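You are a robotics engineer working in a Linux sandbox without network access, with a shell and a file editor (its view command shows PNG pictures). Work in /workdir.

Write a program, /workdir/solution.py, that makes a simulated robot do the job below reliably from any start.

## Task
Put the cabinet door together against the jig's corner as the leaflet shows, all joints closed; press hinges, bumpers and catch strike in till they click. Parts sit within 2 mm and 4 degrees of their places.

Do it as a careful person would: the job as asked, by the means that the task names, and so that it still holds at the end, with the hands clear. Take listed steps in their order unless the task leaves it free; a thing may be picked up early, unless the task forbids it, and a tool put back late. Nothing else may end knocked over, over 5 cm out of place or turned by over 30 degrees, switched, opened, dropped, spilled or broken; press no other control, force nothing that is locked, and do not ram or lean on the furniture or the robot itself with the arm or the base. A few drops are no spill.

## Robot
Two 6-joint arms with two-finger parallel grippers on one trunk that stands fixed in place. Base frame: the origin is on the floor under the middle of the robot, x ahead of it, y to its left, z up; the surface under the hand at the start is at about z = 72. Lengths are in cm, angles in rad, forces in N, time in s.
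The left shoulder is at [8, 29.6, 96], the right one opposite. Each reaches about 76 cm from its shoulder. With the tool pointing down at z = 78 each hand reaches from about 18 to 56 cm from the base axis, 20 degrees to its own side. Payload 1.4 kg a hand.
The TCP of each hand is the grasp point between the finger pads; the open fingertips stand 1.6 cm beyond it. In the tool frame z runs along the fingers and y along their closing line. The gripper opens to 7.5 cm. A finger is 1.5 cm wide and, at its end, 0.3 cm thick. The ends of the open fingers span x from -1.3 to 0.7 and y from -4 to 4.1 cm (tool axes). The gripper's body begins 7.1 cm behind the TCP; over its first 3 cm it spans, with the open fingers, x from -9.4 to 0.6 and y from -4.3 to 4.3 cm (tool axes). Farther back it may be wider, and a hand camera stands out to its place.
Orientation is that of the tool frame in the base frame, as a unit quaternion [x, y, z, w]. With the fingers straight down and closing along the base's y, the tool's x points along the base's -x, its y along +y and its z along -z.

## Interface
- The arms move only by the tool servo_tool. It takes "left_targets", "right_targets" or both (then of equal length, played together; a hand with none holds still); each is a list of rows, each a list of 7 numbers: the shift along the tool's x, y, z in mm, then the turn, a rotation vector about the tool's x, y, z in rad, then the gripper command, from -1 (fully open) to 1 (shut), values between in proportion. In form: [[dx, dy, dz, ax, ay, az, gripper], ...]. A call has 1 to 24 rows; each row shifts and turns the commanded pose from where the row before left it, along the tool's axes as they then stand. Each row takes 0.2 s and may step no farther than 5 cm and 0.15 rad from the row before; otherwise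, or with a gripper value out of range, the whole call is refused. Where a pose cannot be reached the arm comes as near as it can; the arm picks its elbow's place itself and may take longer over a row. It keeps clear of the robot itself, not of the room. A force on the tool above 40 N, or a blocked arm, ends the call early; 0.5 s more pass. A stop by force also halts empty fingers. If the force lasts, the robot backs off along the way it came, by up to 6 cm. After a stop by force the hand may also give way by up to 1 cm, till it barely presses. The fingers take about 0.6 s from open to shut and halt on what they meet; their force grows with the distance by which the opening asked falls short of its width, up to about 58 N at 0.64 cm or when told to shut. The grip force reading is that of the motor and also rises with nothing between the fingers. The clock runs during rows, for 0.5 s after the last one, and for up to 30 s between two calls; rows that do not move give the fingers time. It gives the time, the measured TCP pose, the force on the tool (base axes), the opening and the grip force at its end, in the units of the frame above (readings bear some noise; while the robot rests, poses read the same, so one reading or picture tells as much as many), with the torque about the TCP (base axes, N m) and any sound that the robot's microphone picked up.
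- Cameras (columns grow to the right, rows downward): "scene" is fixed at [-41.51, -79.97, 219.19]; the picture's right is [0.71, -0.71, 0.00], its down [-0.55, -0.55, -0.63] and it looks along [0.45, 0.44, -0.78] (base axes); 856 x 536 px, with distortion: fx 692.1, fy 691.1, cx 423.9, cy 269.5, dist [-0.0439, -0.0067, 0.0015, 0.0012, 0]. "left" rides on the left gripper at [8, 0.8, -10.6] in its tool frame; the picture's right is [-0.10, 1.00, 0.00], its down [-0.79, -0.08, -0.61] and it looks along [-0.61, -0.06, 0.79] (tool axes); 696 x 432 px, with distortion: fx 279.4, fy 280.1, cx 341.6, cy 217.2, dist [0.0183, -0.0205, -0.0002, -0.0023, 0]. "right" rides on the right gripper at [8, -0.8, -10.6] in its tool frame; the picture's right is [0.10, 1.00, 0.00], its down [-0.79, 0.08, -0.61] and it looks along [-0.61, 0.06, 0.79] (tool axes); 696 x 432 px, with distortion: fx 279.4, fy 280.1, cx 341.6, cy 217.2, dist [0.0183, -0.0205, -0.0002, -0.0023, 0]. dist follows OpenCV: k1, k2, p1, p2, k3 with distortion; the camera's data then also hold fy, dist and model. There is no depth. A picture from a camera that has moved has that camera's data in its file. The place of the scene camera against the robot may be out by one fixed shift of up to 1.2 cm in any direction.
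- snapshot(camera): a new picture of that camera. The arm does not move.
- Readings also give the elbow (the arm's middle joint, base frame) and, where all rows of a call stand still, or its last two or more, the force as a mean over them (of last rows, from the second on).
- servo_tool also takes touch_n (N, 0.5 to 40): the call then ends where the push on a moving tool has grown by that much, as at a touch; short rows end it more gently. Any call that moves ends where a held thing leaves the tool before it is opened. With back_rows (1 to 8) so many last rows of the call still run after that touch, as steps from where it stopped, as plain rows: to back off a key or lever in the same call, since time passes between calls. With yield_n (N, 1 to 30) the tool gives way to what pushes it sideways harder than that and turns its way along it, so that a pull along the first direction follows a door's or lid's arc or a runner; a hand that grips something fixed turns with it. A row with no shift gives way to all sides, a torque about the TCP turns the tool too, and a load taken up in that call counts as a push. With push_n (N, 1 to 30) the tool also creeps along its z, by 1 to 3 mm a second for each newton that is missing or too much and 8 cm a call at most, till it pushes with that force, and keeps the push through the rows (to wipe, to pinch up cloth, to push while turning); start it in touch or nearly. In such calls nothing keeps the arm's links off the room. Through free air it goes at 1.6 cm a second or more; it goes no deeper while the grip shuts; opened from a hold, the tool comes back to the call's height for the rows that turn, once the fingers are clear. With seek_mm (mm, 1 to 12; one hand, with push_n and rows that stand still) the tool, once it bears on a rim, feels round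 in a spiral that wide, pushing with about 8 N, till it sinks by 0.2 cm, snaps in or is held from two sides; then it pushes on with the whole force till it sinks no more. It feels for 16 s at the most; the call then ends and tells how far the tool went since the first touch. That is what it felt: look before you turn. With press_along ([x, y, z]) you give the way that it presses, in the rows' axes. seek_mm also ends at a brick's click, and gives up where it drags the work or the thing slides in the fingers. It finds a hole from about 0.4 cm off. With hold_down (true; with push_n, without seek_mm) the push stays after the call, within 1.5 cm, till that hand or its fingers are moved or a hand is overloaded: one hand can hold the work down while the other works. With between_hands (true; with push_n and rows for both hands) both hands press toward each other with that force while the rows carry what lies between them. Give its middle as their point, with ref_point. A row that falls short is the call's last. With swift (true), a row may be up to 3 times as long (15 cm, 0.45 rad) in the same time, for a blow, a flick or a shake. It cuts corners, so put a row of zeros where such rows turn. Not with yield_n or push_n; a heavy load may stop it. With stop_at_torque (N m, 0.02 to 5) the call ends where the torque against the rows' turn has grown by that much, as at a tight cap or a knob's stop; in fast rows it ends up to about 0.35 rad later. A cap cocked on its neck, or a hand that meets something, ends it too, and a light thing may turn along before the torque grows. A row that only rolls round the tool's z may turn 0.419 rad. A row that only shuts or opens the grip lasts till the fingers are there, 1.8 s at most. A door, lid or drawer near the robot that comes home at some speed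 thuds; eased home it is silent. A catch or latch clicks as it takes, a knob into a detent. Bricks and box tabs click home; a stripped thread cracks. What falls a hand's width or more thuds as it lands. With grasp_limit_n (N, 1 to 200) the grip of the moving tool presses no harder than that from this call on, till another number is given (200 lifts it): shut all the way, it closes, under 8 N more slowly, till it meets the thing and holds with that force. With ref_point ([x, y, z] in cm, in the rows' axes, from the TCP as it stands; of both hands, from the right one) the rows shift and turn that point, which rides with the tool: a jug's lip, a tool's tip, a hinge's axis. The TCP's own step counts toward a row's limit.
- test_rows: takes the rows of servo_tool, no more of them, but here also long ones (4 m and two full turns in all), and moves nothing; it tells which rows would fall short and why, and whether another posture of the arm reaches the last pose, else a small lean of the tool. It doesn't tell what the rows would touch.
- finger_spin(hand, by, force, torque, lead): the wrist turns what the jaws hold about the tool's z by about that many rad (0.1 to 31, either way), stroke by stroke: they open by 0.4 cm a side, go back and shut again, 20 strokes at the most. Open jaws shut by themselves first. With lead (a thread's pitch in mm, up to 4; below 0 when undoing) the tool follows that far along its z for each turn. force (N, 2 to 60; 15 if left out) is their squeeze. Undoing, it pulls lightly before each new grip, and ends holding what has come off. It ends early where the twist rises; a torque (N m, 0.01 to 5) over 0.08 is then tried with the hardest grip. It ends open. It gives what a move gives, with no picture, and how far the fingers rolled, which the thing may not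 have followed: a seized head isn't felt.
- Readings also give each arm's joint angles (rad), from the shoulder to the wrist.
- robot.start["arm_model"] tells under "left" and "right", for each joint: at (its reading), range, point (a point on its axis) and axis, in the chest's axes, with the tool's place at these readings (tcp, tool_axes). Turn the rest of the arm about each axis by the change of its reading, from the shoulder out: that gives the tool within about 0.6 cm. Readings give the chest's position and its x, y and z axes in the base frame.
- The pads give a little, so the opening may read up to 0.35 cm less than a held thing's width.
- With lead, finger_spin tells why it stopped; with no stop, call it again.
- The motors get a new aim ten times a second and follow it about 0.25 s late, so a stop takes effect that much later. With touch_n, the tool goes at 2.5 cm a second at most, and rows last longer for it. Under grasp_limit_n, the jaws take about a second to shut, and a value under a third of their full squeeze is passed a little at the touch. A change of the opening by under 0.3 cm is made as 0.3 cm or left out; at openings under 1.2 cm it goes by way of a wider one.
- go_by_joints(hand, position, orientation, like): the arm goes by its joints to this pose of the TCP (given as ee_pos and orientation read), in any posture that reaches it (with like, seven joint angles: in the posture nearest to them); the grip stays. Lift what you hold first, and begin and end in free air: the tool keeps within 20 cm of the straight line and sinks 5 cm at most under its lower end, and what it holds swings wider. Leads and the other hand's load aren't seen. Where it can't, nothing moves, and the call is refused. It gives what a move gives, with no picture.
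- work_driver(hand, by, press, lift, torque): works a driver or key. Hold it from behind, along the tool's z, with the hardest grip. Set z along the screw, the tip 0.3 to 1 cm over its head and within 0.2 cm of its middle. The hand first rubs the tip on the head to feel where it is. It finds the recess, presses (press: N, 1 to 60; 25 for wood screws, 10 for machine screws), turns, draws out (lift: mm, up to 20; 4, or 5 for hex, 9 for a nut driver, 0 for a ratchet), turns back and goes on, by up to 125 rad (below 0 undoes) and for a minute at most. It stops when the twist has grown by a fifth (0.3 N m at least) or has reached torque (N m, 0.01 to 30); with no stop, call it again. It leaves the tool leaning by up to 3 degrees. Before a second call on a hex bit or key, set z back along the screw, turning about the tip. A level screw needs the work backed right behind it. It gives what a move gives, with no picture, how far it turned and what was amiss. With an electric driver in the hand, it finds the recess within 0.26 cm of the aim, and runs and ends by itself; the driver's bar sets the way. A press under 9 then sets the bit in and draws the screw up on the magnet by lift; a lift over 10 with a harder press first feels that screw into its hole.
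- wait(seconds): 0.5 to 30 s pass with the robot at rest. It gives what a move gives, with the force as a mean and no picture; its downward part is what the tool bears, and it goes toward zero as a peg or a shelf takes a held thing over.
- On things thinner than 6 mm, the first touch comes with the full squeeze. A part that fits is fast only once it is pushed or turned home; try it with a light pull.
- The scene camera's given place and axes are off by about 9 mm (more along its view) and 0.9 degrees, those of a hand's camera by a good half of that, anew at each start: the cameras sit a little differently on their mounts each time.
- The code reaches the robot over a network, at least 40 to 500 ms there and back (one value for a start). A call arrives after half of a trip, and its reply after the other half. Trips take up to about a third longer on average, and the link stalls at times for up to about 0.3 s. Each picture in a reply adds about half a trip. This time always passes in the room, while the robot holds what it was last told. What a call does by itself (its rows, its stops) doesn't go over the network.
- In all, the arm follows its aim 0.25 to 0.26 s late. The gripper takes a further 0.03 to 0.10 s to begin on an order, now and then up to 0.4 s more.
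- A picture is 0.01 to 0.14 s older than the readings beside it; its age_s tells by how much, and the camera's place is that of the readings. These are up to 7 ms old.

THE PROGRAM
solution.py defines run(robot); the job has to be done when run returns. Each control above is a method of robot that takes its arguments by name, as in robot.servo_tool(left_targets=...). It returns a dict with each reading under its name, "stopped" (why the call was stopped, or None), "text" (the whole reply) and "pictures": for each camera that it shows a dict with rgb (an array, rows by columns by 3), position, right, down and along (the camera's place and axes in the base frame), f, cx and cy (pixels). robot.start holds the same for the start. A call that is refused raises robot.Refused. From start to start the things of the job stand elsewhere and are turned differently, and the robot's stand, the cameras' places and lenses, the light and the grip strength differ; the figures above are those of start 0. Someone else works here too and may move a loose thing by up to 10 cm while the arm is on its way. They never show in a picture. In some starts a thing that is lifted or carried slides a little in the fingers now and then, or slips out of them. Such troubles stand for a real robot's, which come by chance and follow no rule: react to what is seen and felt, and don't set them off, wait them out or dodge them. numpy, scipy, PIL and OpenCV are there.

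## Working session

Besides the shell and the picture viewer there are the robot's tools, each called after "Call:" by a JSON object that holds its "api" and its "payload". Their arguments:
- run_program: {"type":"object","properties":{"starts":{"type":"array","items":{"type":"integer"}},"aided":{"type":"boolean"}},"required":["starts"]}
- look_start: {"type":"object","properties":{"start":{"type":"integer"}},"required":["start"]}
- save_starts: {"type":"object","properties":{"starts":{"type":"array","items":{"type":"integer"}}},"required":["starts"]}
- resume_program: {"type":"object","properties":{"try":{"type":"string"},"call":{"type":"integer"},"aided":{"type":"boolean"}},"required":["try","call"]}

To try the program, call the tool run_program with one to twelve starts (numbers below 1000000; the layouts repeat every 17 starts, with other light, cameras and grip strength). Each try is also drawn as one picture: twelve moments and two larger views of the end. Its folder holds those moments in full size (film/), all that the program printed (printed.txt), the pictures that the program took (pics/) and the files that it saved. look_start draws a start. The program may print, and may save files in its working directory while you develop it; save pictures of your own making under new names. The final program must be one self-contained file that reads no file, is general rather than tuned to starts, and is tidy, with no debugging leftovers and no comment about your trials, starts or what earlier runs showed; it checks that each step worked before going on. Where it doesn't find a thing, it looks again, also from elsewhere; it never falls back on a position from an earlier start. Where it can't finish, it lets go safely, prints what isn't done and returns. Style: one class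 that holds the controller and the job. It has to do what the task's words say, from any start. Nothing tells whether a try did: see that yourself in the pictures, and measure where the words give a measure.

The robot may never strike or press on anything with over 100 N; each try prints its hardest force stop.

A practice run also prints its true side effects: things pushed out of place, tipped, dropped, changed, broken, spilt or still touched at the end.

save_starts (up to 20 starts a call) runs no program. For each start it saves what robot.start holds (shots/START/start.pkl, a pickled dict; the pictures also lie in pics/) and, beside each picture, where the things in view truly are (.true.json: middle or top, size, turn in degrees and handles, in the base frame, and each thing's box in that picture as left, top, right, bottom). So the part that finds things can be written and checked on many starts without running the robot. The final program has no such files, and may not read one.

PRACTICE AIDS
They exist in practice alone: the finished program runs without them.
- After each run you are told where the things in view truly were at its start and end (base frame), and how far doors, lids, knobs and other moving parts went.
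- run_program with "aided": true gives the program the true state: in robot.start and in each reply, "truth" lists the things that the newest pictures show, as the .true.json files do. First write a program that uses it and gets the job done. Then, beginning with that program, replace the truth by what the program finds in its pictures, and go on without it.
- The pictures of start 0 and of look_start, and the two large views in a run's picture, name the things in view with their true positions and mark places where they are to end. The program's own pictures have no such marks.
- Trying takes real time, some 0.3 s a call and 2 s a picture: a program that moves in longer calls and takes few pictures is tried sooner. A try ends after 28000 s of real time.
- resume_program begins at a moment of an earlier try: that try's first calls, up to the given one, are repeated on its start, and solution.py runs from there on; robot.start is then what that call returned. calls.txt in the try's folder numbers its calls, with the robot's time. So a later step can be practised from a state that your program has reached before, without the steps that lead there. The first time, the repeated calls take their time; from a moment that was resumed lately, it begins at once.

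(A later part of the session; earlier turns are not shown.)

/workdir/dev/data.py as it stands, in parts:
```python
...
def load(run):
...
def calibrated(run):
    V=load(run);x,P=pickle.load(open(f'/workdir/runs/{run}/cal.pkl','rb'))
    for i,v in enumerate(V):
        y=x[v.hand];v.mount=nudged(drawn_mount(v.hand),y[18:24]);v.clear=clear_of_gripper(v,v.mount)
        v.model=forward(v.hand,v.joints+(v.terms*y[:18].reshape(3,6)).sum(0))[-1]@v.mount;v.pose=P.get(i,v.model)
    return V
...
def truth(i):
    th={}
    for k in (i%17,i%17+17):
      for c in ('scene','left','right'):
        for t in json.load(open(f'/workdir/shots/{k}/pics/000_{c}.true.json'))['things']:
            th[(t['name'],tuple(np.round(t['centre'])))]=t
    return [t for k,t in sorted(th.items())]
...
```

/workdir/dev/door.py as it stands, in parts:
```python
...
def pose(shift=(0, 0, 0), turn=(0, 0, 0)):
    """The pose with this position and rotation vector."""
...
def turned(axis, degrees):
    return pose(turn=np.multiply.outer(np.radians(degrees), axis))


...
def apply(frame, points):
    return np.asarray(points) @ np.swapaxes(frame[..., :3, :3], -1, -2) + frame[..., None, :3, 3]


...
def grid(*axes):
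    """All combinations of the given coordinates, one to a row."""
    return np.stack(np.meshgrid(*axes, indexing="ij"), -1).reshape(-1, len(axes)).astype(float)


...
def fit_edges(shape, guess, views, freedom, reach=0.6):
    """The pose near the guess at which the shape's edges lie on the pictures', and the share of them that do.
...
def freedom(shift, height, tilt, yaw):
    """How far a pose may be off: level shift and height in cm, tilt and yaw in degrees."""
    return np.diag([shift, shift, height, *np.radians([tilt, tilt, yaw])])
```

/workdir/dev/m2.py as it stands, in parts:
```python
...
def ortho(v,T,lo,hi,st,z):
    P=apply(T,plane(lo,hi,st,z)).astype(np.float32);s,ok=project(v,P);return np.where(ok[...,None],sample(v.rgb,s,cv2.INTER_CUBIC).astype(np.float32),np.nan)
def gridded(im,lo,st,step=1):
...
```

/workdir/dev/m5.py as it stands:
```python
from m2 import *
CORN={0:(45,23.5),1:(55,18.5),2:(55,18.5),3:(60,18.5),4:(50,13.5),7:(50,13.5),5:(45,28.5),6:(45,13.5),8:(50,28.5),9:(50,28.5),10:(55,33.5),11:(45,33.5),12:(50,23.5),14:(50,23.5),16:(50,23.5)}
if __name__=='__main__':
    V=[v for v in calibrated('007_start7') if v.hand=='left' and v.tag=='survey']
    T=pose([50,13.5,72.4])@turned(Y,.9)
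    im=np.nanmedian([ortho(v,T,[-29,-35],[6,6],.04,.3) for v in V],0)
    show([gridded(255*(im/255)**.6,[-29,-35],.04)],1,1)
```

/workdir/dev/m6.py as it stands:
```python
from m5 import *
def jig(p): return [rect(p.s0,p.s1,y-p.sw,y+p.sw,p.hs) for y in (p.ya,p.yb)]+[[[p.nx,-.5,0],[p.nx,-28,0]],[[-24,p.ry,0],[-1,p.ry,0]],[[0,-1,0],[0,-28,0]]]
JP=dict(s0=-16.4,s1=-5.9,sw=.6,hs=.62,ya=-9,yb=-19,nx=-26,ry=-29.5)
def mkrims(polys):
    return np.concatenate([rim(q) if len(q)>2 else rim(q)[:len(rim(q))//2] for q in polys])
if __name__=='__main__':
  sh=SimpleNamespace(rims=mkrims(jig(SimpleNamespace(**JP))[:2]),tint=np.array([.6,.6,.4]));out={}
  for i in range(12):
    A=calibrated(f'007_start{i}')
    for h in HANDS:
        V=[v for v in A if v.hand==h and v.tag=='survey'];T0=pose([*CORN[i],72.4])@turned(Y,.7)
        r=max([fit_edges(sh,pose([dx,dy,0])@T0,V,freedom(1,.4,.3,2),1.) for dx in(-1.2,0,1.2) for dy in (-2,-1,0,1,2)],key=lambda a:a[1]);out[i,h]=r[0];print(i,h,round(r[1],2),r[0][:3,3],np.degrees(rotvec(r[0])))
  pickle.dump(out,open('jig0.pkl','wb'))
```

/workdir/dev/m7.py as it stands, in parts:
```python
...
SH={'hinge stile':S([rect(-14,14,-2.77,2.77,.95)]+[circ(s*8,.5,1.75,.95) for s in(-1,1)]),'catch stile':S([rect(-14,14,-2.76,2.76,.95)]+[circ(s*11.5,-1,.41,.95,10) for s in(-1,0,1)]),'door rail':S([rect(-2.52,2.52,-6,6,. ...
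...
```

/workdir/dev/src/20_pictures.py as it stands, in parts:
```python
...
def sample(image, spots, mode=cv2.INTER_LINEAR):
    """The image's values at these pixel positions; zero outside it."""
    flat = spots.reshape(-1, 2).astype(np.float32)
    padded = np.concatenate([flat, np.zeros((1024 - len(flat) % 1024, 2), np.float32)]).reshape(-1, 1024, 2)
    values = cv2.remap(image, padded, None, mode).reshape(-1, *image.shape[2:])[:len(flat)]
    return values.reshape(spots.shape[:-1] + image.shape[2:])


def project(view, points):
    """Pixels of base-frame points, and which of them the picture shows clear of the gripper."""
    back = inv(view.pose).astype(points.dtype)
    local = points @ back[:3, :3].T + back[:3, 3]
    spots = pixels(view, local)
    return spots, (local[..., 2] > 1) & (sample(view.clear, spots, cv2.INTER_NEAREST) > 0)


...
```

```bash
cd /workdir/dev; python - <<'E'
from m5 import *
for i in range(17):
    T=truth(i);c=CORN.get(i)
    if c is None: c=(np.nan,np.nan)
    c=np.array(c)+[0,.4]
    print(i,c,'; '.join('%s %s y%d t%d z%.1f'%(t['name'].split()[-1] if 'stile' not in t['name'] else t['name'][0]+'st',(np.array(t['centre'][:2])-np.nan_to_num(c)).round(1).tolist(),t['yaw'],t['tilt'],t['centre'][2]) for t in T if any(k in t['name'] for k in('hinge','stile','rail','plank','bumper','strike','door leaflet'))))
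E
```

```text
0 [45.  23.9] cst [-13.5, 4.4] y0 t0 z72.9; strike [5.4, -60.6] y-87 t0 z72.9; hinge [-15.1, -60.5] y-143 t105 z73.1; hinge [16.8, -44.1] y139 t105 z73.1; plank [-16.4, -36.8] y-4 t0 z73.2; plank [-14.5, -43.6] y0 t0 z73.2; plank [-13.3, -51.4] y4 t0 z73.2; rail [-16.9, 26.6] y-85 t0 z72.9; rail [0.5, 26.0] y-103 t0 z72.9; hst [-6.2, 15.4] y3 t0 z72.9; bumper [1.3, -37.1] y46 t90 z72.7; bumper [2.2, -50.1] y37 t90 z72.7
1 [55.  18.9] cst [-12.6, 6.2] y1 t0 z72.9; strike [17.1, -50.1] y-58 t0 z72.9; hinge [-1.3, -39.6] y-89 t0 z75.9; hinge [-0.1, -52.8] y-153 t105 z73.1; plank [-17.4, -55.1] y-1 t15 z72.8; plank [-14.5, -43.6] y0 t0 z73.2; plank [-14.5, -36.1] y0 t0 z73.2; rail [-19.3, 25.2] y-91 t0 z72.9; rail [2.6, 26.3] y-79 t0 z72.9; hst [-3.7, 17.1] y-2 t0 z72.9; bumper [-5.5, -63.6] y82 t90 z72.7; bumper [-3.7, -17.6] y81 t90 z73.3
2 [55.  18.9] cst [-11.6, 8.9] y-1 t0 z72.9; strike [-0.8, -16.1] y-102 t0 z73.5; hinge [-8.2, -58.8] y-79 t105 z73.1; hinge [1.0, -41.7] y-28 t105 z73.1; plank [-16.7, -43.6] y-2 t0 z73.2; plank [-16.2, -35.6] y6 t0 z73.2; plank [-13.7, -50.5] y0 t0 z73.2; rail [-19.9, 26.4] y-87 t0 z72.9; rail [10.5, 23.4] y-124 t0 z72.9; hst [-12.1, 16.8] y2 t0 z72.9; bumper [-5.1, -27.2] y-131 t90 z73.3; bumper [18.9, -39.5] y70 t90 z72.7
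3 [60.  18.9] cst [-12.1, 7.6] y3 t0 z72.9; strike [14.0, -42.2] y-67 t0 z72.9; hinge [-9.8, -59.1] y-87 t105 z73.1; hinge [15.8, -56.6] y-41 t105 z73.1; plank [-15.9, -50.7] y-1 t0 z73.2; plank [-12.3, -43.4] y1 t0 z73.2; plank [-7.6, -36.2] y-4 t5 z73.2; rail [-16.1, 26.7] y-95 t0 z72.9; rail [3.2, 25.7] y-104 t0 z72.9; hst [-7.5, 16.7] y2 t0 z72.9; bumper [-12.4, -22.0] y150 t90 z73.3; bumper [-0.6, -54.8] y161 t90 z72.7
4 [50.  13.9] cst [-12.0, 8.2] y-2 t0 z72.9; strike [-8.0, -30.0] y-56 t0 z73.5; hinge [-15.4, -59.7] y81 t105 z73.1; hinge [9.1, -57.3] y-97 t105 z73.1; leaflet [13.4, -11.4] y-90 t0 z85.3; plank [-15.3, -50.7] y0 t0 z73.2; plank [-15.2, -35.7] y-1 t0 z73.2; plank [-5.8, -44.0] y-2 t4 z73.0; rail [-16.7, 26.8] y-83 t0 z72.9; rail [2.1, 26.6] y106 t0 z72.9; hst [-6.9, 16.8] y2 t0 z72.9; bumper [-15.2, -22.9] y141 t90 z73.3; bumper [18.4, -38.4] y-149 t90 z72.7
5 [45.  28.9] cst [-13.8, 7.1] y177 t0 z72.9; hinge [7.6, -59.8] y-86 t105 z73.1; hinge [11.7, -45.0] y-161 t105 z73.1; plank [-15.2, -36.4] y4 t0 z73.2; plank [-13.1, -44.2] y-4 t0 z73.2; plank [-12.1, -53.8] y2 t22 z73.2; rail [-13.5, 26.9] y-94 t0 z72.9; rail [5.1, 25.8] y79 t0 z72.9; hst [-10.5, 16.1] y0 t0 z72.9; bumper [-4.5, -16.8] y-69 t90 z73.3; bumper [2.0, -44.9] y165 t90 z72.7
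6 [45.  13.9] cst [-12.8, 6.0] y3 t0 z72.9; strike [-16.7, -16.1] y-2 t0 z73.5; hinge [8.6, -57.3] y157 t105 z73.1; hinge [15.3, -59.9] y62 t105 z73.1; leaflet [13.4, -11.4] y-90 t0 z85.3; plank [-15.0, -44.7] y-1 t0 z73.2; plank [-13.2, -53.4] y9 t0 z73.2; plank [-13.3, -36.0] y7 t0 z73.2; rail [-13.2, 24.0] y-85 t0 z72.9; rail [8.0, 19.7] y-26 t0 z72.9; hst [-13.9, 15.4] y-179 t0 z72.9; bumper [1.5, -51.8] y-100 t90 z72.7; bumper [13.5, -35.9] y-6 t90 z72.7
7 [50.  13.9] cst [-12.5, 7.3] y-179 t0 z72.9; strike [1.4, -42.0] y-115 t0 z72.9; hinge [2.1, -49.2] y18 t105 z73.1; hinge [9.2, -59.0] y178 t105 z73.1; leaflet [13.4, -11.4] y-90 t0 z85.3; plank [-16.7, -50.5] y-4 t0 z73.2; plank [-16.0, -35.5] y4 t0 z73.2; plank [-14.2, -42.8] y4 t0 z73.2; rail [-19.8, 25.7] y-101 t0 z72.9; rail [4.0, 27.7] y-90 t0 z72.9; hst [-9.4, 16.9] y-1 t0 z72.9; bumper [-11.3, -58.1] y-24 t90 z72.7; bumper [15.3, -45.4] y-179 t90 z72.7
8 [50.  28.9] cst [-13.5, 7.6] y-176 t0 z72.9; strike [-6.7, -16.7] y124 t0 z73.5; hinge [-21.1, -61.9] y158 t105 z73.1; hinge [13.0, -51.4] y-109 t93 z73.7; plank [-16.1, -53.4] y1 t0 z73.2; plank [-14.6, -36.3] y7 t0 z73.2; plank [-13.8, -44.7] y2 t0 z73.2; rail [-15.8, 25.8] y-93 t0 z72.9; rail [0.2, 24.5] y-99 t0 z72.9; hst [-7.8, 15.7] y0 t0 z72.9; bumper [0.4, -46.2] y-133 t90 z72.7; bumper [14.2, -41.0] y43 t90 z72.7
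9 [50.  28.9] cst [-12.3, 6.7] y-2 t0 z72.9; strike [17.3, -49.0] y-62 t0 z72.9; hinge [-10.3, -60.3] y96 t105 z73.1; hinge [12.6, -56.6] y-107 t105 z73.1; leaflet [13.4, -11.4] y-90 t0 z85.3; plank [-15.6, -35.9] y-2 t0 z73.2; plank [-13.6, -50.5] y-3 t0 z73.2; plank [-12.3, -43.5] y3 t0 z73.2; rail [-16.2, 26.6] y-98 t0 z72.9; rail [14.4, 23.0] y-78 t0 z72.9; hst [-9.2, 14.8] y1 t0 z72.9; bumper [-2.3, -11.1] y-167 t90 z73.3; bumper [18.1, -44.1] y-122 t90 z72.7
10 [55.  33.9] cst [-12.2, 6.3] y1 t0 z72.9; strike [3.1, -41.9] y46 t0 z72.9; hinge [-8.1, -61.9] y-10 t105 z73.1; hinge [12.0, -48.7] y-151 t105 z73.1; plank [-17.0, -36.0] y4 t0 z73.2; plank [-13.7, -44.2] y0 t0 z73.2; plank [-12.9, -51.6] y1 t0 z73.2; rail [-18.5, 26.9] y-86 t0 z72.9; rail [-0.8, 24.1] y-86 t0 z72.9; hst [-10.1, 16.0] y-2 t0 z72.9; bumper [-6.2, -25.4] y174 t90 z73.3; bumper [4.8, -56.0] y166 t90 z72.7
11 [45.  33.9] cst [-11.7, 8.5] y1 t0 z72.9; strike [-3.9, -7.5] y-163 t0 z73.5; hinge [7.5, -53.3] y109 t105 z73.1; hinge [17.9, -46.0] y101 t105 z73.1; leaflet [13.4, -11.4] y-90 t0 z85.3; plank [-15.3, -54.9] y6 t12 z72.9; plank [-15.3, -41.9] y7 t0 z73.2; plank [-14.0, -34.6] y0 t0 z73.2; rail [-17.5, 25.3] y-91 t0 z72.9; rail [6.5, 26.3] y-79 t0 z72.9; hst [-5.3, 16.0] y0 t0 z72.9; bumper [0.7, -13.1] y-127 t90 z73.3; bumper [16.8, -53.7] y-53 t90 z72.7
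12 [50.  23.9] cst [-13.1, 5.6] y-1 t0 z72.9; strike [-5.7, -17.9] y123 t0 z73.5; hinge [10.5, -35.8] y-149 t103 z73.3; hinge [12.0, -53.9] y-175 t105 z73.1; leaflet [13.4, -11.4] y-90 t0 z85.3; plank [-15.6, -43.7] y6 t0 z73.2; plank [-15.2, -55.6] y-11 t4 z72.9; plank [-7.6, -35.7] y-3 t5 z73.2; rail [-18.5, 23.3] y89 t0 z72.9; rail [3.4, 24.2] y74 t0 z72.9; hst [-6.5, 15.1] y1 t0 z72.9; bumper [0.4, -54.2] y-73 t90 z72.7; bumper [0.5, -33.1] y89 t90 z72.7
13 [nan nan] cst [37.2, 30.6] y-1 t0 z72.9; strike [43.5, -40.4] y73 t0 z72.9; hinge [51.4, -19.1] y23 t105 z73.1; hinge [65.1, -30.7] y-54 t105 z73.1; plank [35.0, -13.4] y0 t0 z73.2; plank [35.5, -19.7] y0 t0 z73.2; plank [36.9, -30.6] y-2 t16 z73.0; rail [31.1, 47.9] y-94 t0 z72.9; rail [49.0, 49.0] y-85 t0 z72.9; hst [37.0, 38.8] y3 t0 z72.9; bumper [56.3, -33.8] y-99 t90 z72.7; bumper [60.4, -18.4] y-141 t90 z72.7
14 [50.  23.9] cst [-12.6, 8.5] y1 t0 z72.9; strike [1.7, -45.8] y-156 t0 z72.9; hinge [14.1, -40.3] y-112 t105 z73.1; hinge [16.0, -49.8] y-140 t105 z73.1; leaflet [13.4, -11.4] y-90 t0 z85.3; plank [-13.0, -44.6] y2 t0 z73.2; plank [-12.3, -35.1] y4 t0 z73.2; plank [-11.4, -55.1] y4 t16 z72.8; rail [-15.0, 27.6] y-92 t0 z72.9; rail [9.7, 26.4] y-78 t0 z72.9; hst [-12.7, 17.2] y-2 t0 z72.9; bumper [-11.6, -14.0] y-80 t90 z73.3; bumper [-1.0, -18.4] y-125 t90 z73.3
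15 [nan nan] cst [38.1, 40.7] y6 t0 z72.9; strike [49.7, -7.3] y100 t0 z72.9; hinge [36.2, -27.6] y-151 t105 z73.1; hinge [66.4, -18.9] y-69 t105 z73.1; plank [34.7, -17.5] y2 t0 z73.2; plank [36.5, -10.5] y-1 t0 z73.2; plank [36.5, -3.4] y0 t0 z73.2; rail [30.0, 59.5] y-98 t0 z72.9; rail [50.9, 60.8] y77 t0 z72.9; hst [39.9, 51.1] y0 t0 z72.9; bumper [34.4, 17.0] y-112 t90 z73.3; bumper [54.0, -1.9] y-46 t90 z72.7
16 [50.  23.9] cst [-11.8, 7.5] y-3 t0 z72.9; strike [-5.8, -25.5] y-160 t0 z73.5; hinge [1.0, -54.4] y121 t105 z73.1; hinge [17.4, -39.2] y-12 t105 z73.1; leaflet [13.4, -11.4] y-90 t0 z85.3; plank [-17.3, -54.1] y-3 t17 z73.1; plank [-14.9, -45.0] y0 t0 z73.2; plank [-15.1, -36.3] y-6 t0 z73.2; rail [-19.3, 26.0] y-101 t0 z72.9; rail [11.8, 21.7] y-118 t0 z72.9; hst [-11.6, 17.9] y0 t0 z72.9; bumper [-15.7, -60.7] y-22 t90 z72.7; bumper [-1.1, -42.4] y-41 t90 z72.7
```

```bash
cd /workdir/dev; cat > c1.py <<'E'
from m7 import *
E=pickle.load(open('eq.pkl','rb'))
def jv(i):
    A=calibrated(f'007_start{i}');out=[]
    for h in HANDS:
        V=[v for v in A if v.hand==h and v.tag=='survey']
        for v,P in zip(V,E[i,h]['eq'][2]): v.pose=pose([-CORN[i][0],-CORN[i][1],-72.6])@P
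        out+=V
    return out
if __name__=='__main__':
  ims=[]
  for i,k in [(0,16),(3,15),(4,15),(8,15),(10,12),(11,12)]:
    v=jv(i)[k];L=np.log(cv2.GaussianBlur(v.rgb.astype(np.float32),(0,0),.7)+6)
    u=L[...,2]-L[...,0];w=L[...,1]-(L[...,0]+L[...,2])/2
    ims+=[v.rgb,np.clip(128+200*u,0,255).astype(np.uint8),np.clip(128+700*w,0,255).astype(np.uint8)]
  show(ims,3,.85,flip=True)
E
python c1.py
```

```text
(no output)
```

View /workdir/v/a.png

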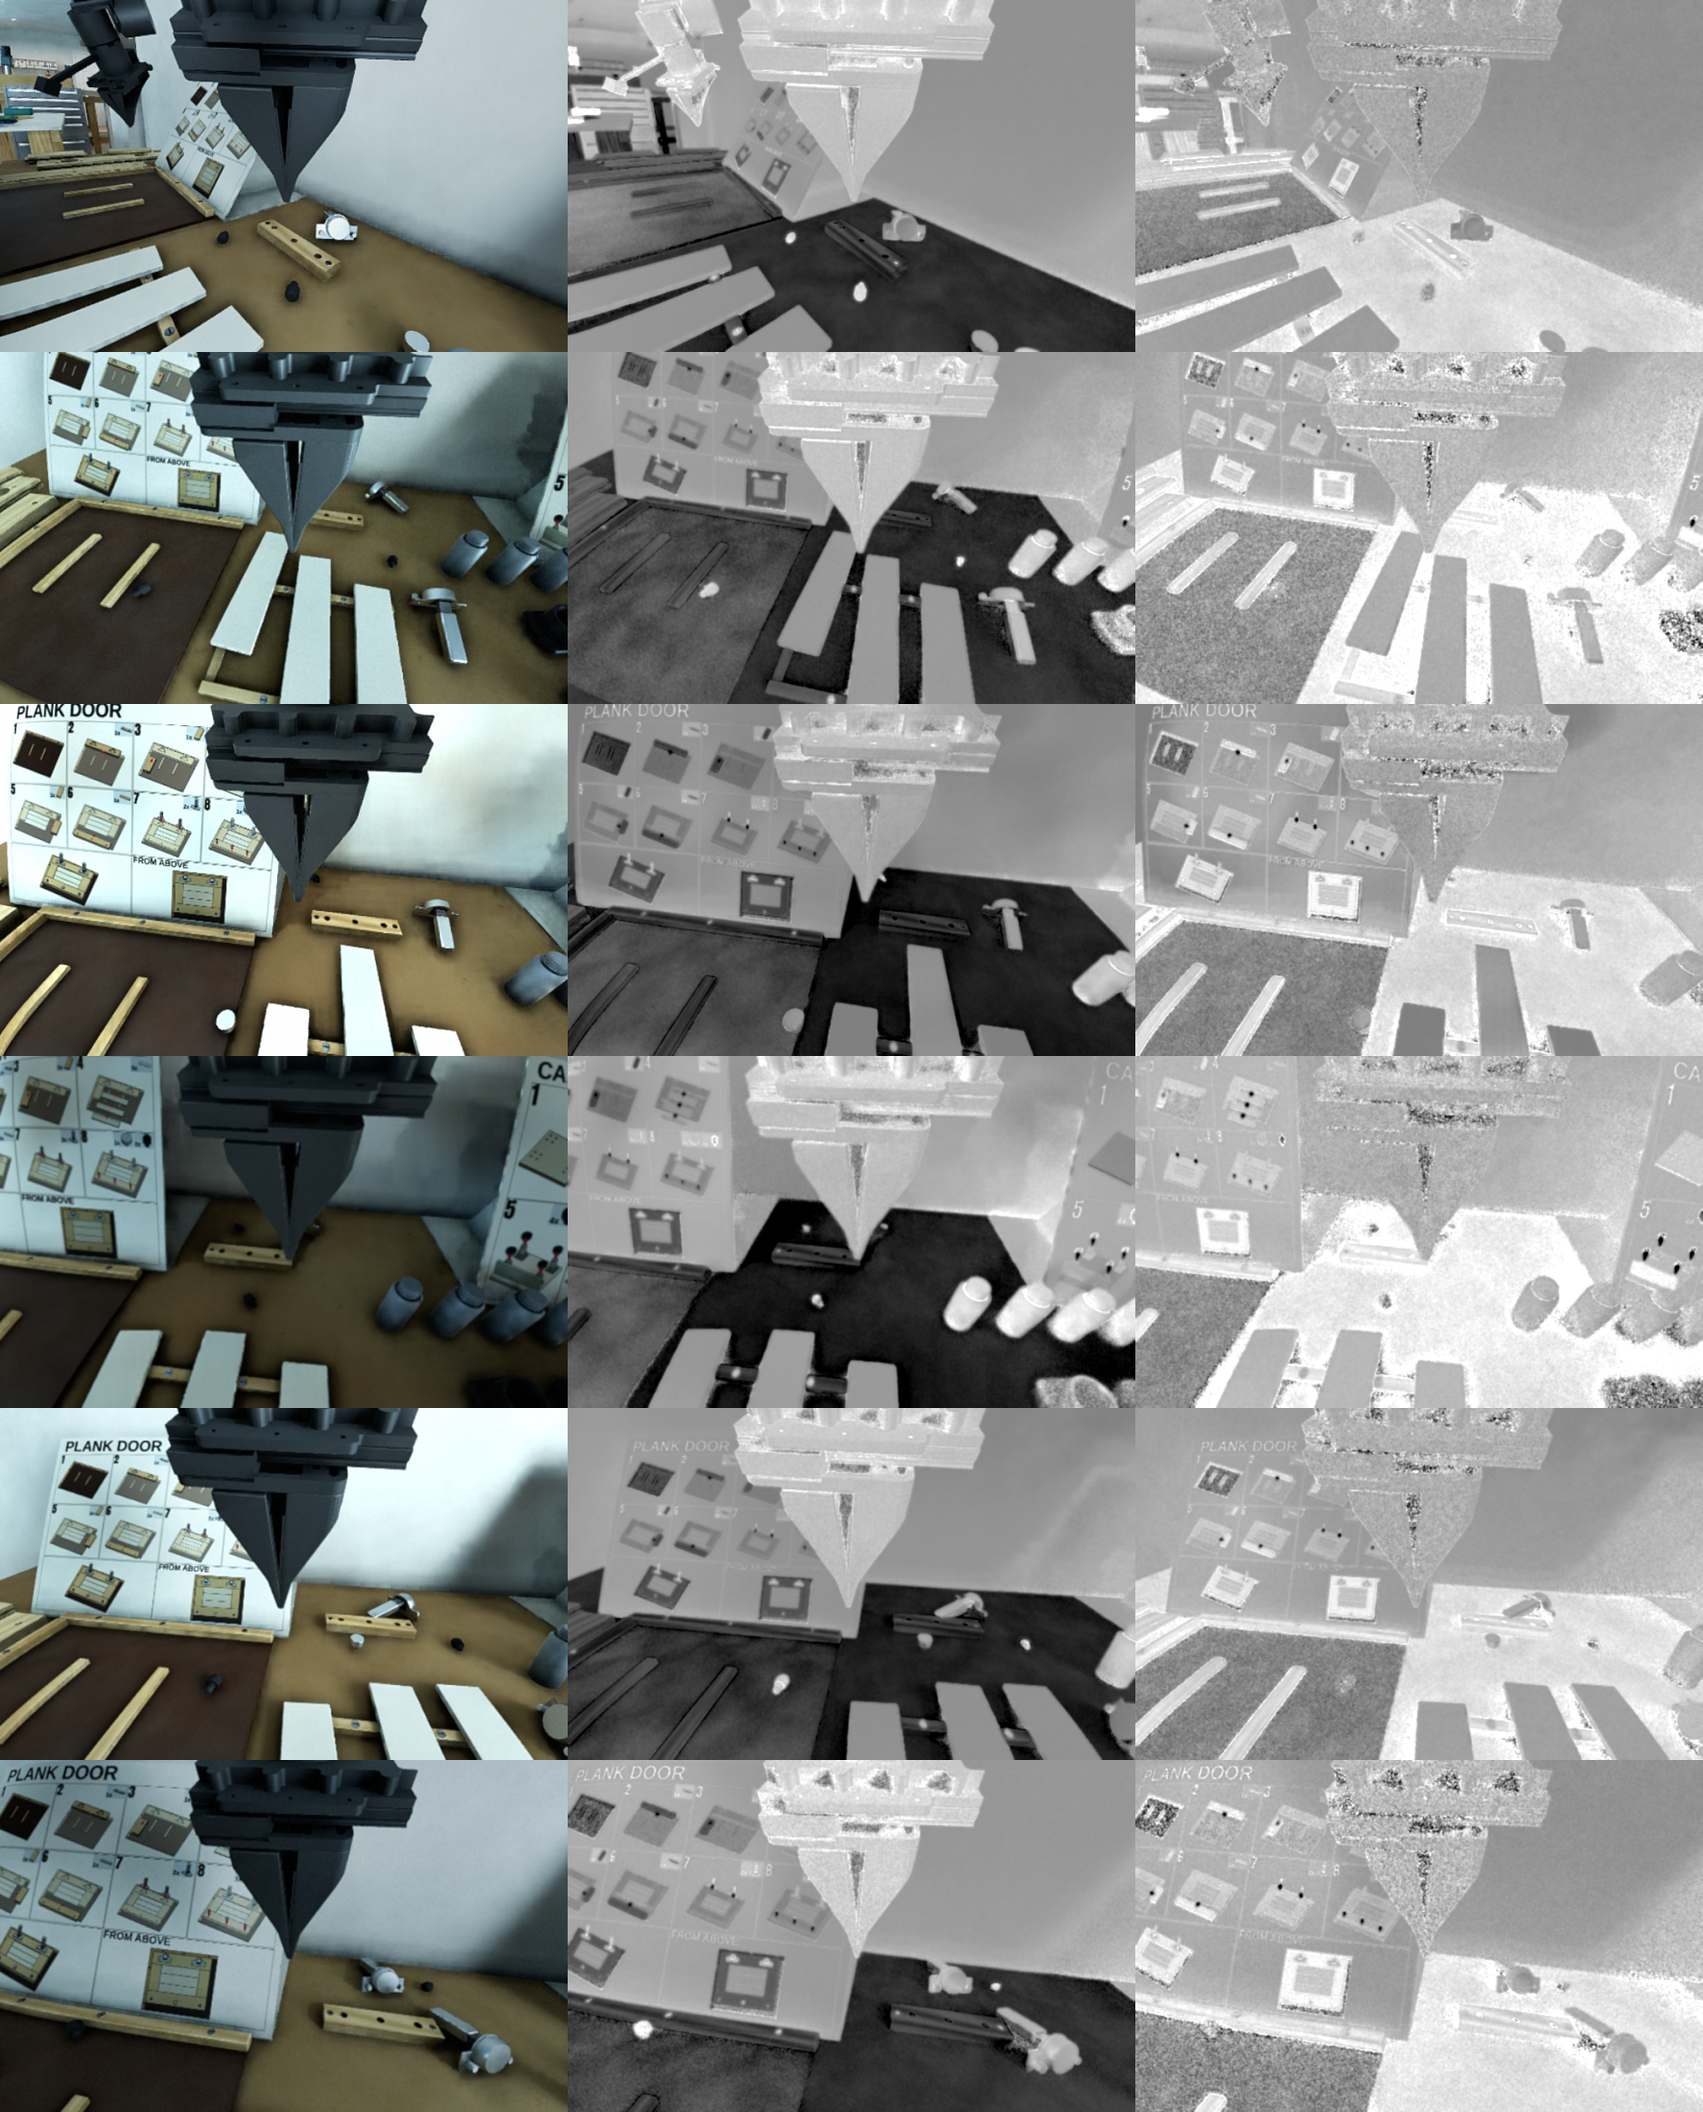

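```bash
cd /workdir/dev; cat > c2.py <<'E'
from c1 import *
def tones(v):
    L=np.log(cv2.GaussianBlur(v.rgb.astype(np.float32),(0,0),.7)+6);return np.dstack([L.mean(2),L[...,2]-L[...,0],L[...,1]-(L[...,0]+L[...,2])/2])
for i in range(12):
    V=jv(i);c=np.r_[CORN[i],72.6]
    for h in HANDS:
        P={'table':np.r_[grid([-27.7],np.arange(-30,0,.5),[-.6]),grid([-26.8],np.arange(-55,-33,.5),[-.6])],'plate':grid(np.arange(-24,-18,.5),np.arange(-26,-3,.5),[0]),'strip':grid(np.arange(-16,-7,.3),[-9,-19],[.62]),'fence':grid(np.arange(-24,-1,.3),[.75],[1.2]),'block':grid([6.3],np.arange(-47,-44,.3),[1.2])}
        for t in truth(i):
            T=pose(t['centre']-c)@turned(Z,t['yaw'])
            if t['name']=='catch stile': P['stile']=apply(T,grid(np.arange(-10,10,.5),[1,2],[.95]))
            if t['name']=='door plank' and t['tilt']==0: P['plank']=apply(T,grid(np.arange(-8,8,.5),[-1,1],[.3]))
        W=[v for v in V if v.hand==h];TT=[tones(v) for v in W];o={}
        for k,p in P.items():
            o[k]=np.concatenate([sample(t,project(v,p)[0])[project(v,p)[1]] for v,t in zip(W,TT)])
        m=np.median(o['table'],0);print(i,h[0],'T',m.round(2),'sd',(1.5*np.median(abs(o['table']-m),0)).round(2),*[f'{k[:3]} '+' '.join('%.2f'%a for a in np.median(o[k],0)-m)+' |' for k in ('plate','strip','stile','plank','block') if len(o[k])>5])
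E
python c2.py
```

```text
0 l T [ 4.22 -0.25  0.1 ] sd [0.26 0.31 0.06] pla -0.52 0.18 -0.11 | str 0.77 -0.01 0.00 | sti 0.79 0.06 0.01 | pla 1.10 0.30 -0.07 | blo 0.86 0.00 -0.02 |
0 r T [ 3.9  -0.45  0.15] sd [0.11 0.04 0.02] pla -0.57 0.30 -0.15 | str 0.98 0.17 -0.03 | sti 0.91 0.28 -0.03 | pla 1.38 0.55 -0.11 | blo 1.16 0.22 -0.06 |
1 l T [ 4.84 -0.23  0.11] sd [0.39 0.23 0.05] pla -0.78 0.10 -0.09 | str 0.31 -0.01 0.01 | sti 0.28 0.08 0.02 | pla 0.65 0.34 -0.07 | blo 0.19 -0.05 0.01 |
1 r T [ 4.52 -0.36  0.16] sd [0.17 0.04 0.01] pla -0.88 0.15 -0.13 | str 0.49 0.11 -0.02 | sti 0.40 0.21 -0.02 | pla 0.77 0.50 -0.10 | blo 0.49 0.14 -0.03 |
2 l T [ 4.1  -0.24  0.11] sd [0.2  0.23 0.05] pla -0.91 0.11 -0.11 | str 0.37 -0.10 0.03 | sti 0.63 0.04 0.02 | pla 0.57 0.41 -0.04 | blo -0.07 -0.13 0.02 |
2 r T [ 3.92 -0.49  0.14] sd [0.17 0.09 0.03] pla -0.88 0.24 -0.14 | str 0.52 0.10 -0.00 | sti 0.80 0.26 -0.02 | pla 0.77 0.63 -0.07 | blo 0.23 0.12 -0.01 |
3 l T [ 4.79 -0.16  0.11] sd [0.26 0.18 0.04] pla -1.02 -0.04 -0.08 | str 0.17 -0.14 0.03 | sti 0.21 -0.04 0.03 | pla 0.43 0.27 -0.04 | blo -0.13 -0.14 0.03 |
3 r T [ 4.73 -0.37  0.15] sd [0.08 0.04 0.01] pla -0.86 0.15 -0.12 | str 0.37 0.08 -0.01 | sti 0.40 0.21 -0.02 | pla 0.62 0.50 -0.09 | blo 0.11 0.09 -0.01 |
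4 l T [4.7  0.03 0.1 ] sd [0.31 0.21 0.03] pla -0.82 -0.01 -0.06 | str 0.17 -0.26 0.04 | sti 0.32 -0.15 0.03 | pla 0.52 0.14 -0.02 | blo -0.11 -0.27 0.03 |
4 r T [ 4.74 -0.44  0.13] sd [0.14 0.05 0.01] pla -0.65 0.29 -0.12 | str 0.48 0.07 0.01 | sti 0.60 0.24 -0.02 | pla 0.81 0.47 -0.11 | blo 0.52 0.11 -0.01 |
5 l T [ 4.11 -0.25  0.13] sd [0.18 0.22 0.06] pla -0.70 0.21 -0.12 | str 0.89 0.06 -0.01 | sti 0.96 0.17 -0.02 | pla 1.20 0.40 -0.08 | blo 0.82 0.01 -0.01 |
5 r T [ 4.04 -0.51  0.17] sd [0.16 0.03 0.01] pla -0.49 0.28 -0.15 | str 1.02 0.17 -0.04 | sti 1.14 0.29 -0.06 | pla 1.38 0.51 -0.12 | blo 1.13 0.21 -0.06 |
6 l T [ 4.37 -0.2   0.06] sd [0.58 0.29 0.04] pla -0.57 0.15 -0.07 | str 0.49 -0.10 0.02 | sti 0.44 -0.05 0.04 | pla 0.86 0.25 -0.04 | blo 0.46 -0.14 0.03 |
6 r T [ 3.99 -0.48  0.15] sd [0.16 0.04 0.01] pla -0.59 0.27 -0.16 | str 0.97 0.17 -0.02 | sti 0.85 0.29 -0.03 | pla 1.34 0.61 -0.10 | blo 1.10 0.22 -0.04 |
7 l T [ 4.56 -0.14  0.1 ] sd [0.35 0.27 0.05] pla -0.56 0.11 -0.08 | str 0.50 -0.07 0.00 | sti 0.49 0.00 0.01 | pla 0.75 0.23 -0.06 | blo 0.40 -0.13 0.01 |
7 r T [ 4.29 -0.46  0.15] sd [0.25 0.07 0.02] pla -0.65 0.16 -0.14 | str 0.71 0.14 -0.03 | sti 0.69 0.24 -0.03 | pla 1.01 0.51 -0.11 | blo 0.75 0.17 -0.04 |
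8 l T [ 4.52 -0.24  0.11] sd [0.26 0.24 0.04] pla -0.81 0.07 -0.09 | str 0.42 -0.07 0.02 | sti 0.59 0.09 0.02 | pla 0.59 0.38 -0.03 | blo -0.05 -0.08 0.03 |
8 r T [ 4.22 -0.46  0.15] sd [0.13 0.05 0.01] pla -0.56 0.35 -0.13 | str 0.60 0.12 -0.01 | sti 0.88 0.29 -0.02 | pla 0.84 0.60 -0.07 | blo 0.35 0.15 -0.01 |
9 l T [ 4.43 -0.27  0.09] sd [0.25 0.2  0.05] pla -0.62 0.16 -0.11 | str 0.65 0.02 0.00 | sti 0.64 0.10 0.00 | pla 0.93 0.34 -0.06 | blo 0.64 0.02 -0.00 |
9 r T [ 4.43 -0.38  0.13] sd [0.23 0.03 0.01] pla -0.65 0.21 -0.13 | str 0.70 0.13 -0.02 | sti 0.70 0.23 -0.03 | pla 0.99 0.46 -0.09 | blo 0.78 0.16 -0.04 |
10 l T [ 4.58 -0.36  0.11] sd [0.22 0.16 0.04] pla -0.85 0.08 -0.12 | str 0.52 0.02 0.01 | sti 0.50 0.12 0.00 | pla 0.80 0.42 -0.07 | blo 0.54 0.06 -0.00 |
10 r T [ 4.52 -0.42  0.14] sd [0.19 0.05 0.01] pla -0.88 0.19 -0.13 | str 0.45 0.11 -0.01 | sti 0.45 0.21 -0.02 | pla 0.87 0.51 -0.09 | blo 0.50 0.18 -0.03 |
11 l T [ 3.97 -0.35  0.15] sd [0.17 0.15 0.04] pla -0.55 0.23 -0.13 | str 0.91 0.09 -0.02 | sti 0.96 0.19 -0.02 | pla 1.22 0.47 -0.10 | blo 1.05 0.14 -0.04 |
11 r T [ 3.78 -0.42  0.17] sd [0.12 0.04 0.02] pla -0.57 0.29 -0.14 | str 0.97 0.15 -0.03 | sti 1.14 0.28 -0.04 | pla 1.38 0.57 -0.11 | blo 1.24 0.21 -0.06 |
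```

```bash
cd /workdir/dev; python - <<'E' 2>/dev/null
from m7 import *
V=calibrated('006_start16');L=[v for v in V if v.hand=='left' and v.tag!='finger']
t=[t for t in truth(16) if t['name']=='hinge stile'][0]
Th=pose([37.7,41.1,72.3])@turned(Y,1.5)
Th,q=max([fit_edges(SH['hinge stile'],pose([d,0,0])@Th,L,freedom(1,.3,.5,2),.8) for d in (-1,0,1)],key=lambda a:a[1]);print(q)
Tc,q=fit_edges(SH['catch stile'],pose([37.467,30.666,72.29])@turned(Y,1.5)@turned(Z,-3),L,freedom(1,.3,.5,2),.8);print(q)
Tr,q=fit_edges(SH['door rail'],pose([30.166,49.269,72.43])@turned(Y,1.5)@turned(Z,-101),L,freedom(1,.3,.5,2),.8);print(q)
ims=[]
def face(v,T,sh,F,lo,hi):
    T=fit_edges(sh,T,[v],freedom(.1,.05,.2,.3),.2)[0]
    im=ortho(v,T@F,lo,hi,.01,0);return gridded(255*(im/255)**.6,lo,.01,.2)
end=np.eye(4);end[:3,:3]=np.c_[Z,Y,-X]
ims.append(face(V[42],Th,SH['hinge stile'],pose([-14,0,0])@end,[-1.4,-3.2],[1.4,1]))
ims.append(face(V[42],Tc,SH['catch stile'],pose([-14,0,0])@end,[-1.4,-1],[1.4,3.2]))
e2=np.eye(4);e2[:3,:3]=np.c_[Z,X,Y]
for k in (38,39,40):
    s=np.sign((inv(Tr)@V[k].pose)[1,3]);ims.append(face(V[k],Tr,SH['door rail'],pose([0,6.7*s,0])@e2,[-1.4,-1],[1.4,3.2]))
ims.append(face(V[39],Tr,SH['door rail'],pose([2.5,0,0])@end,[-1.4,-7.2],[1.4,-3]))
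show(ims,3,1.4)
E
```

```text
0.8665797475238974
0.8690755359841685
0.8150035110097262
```

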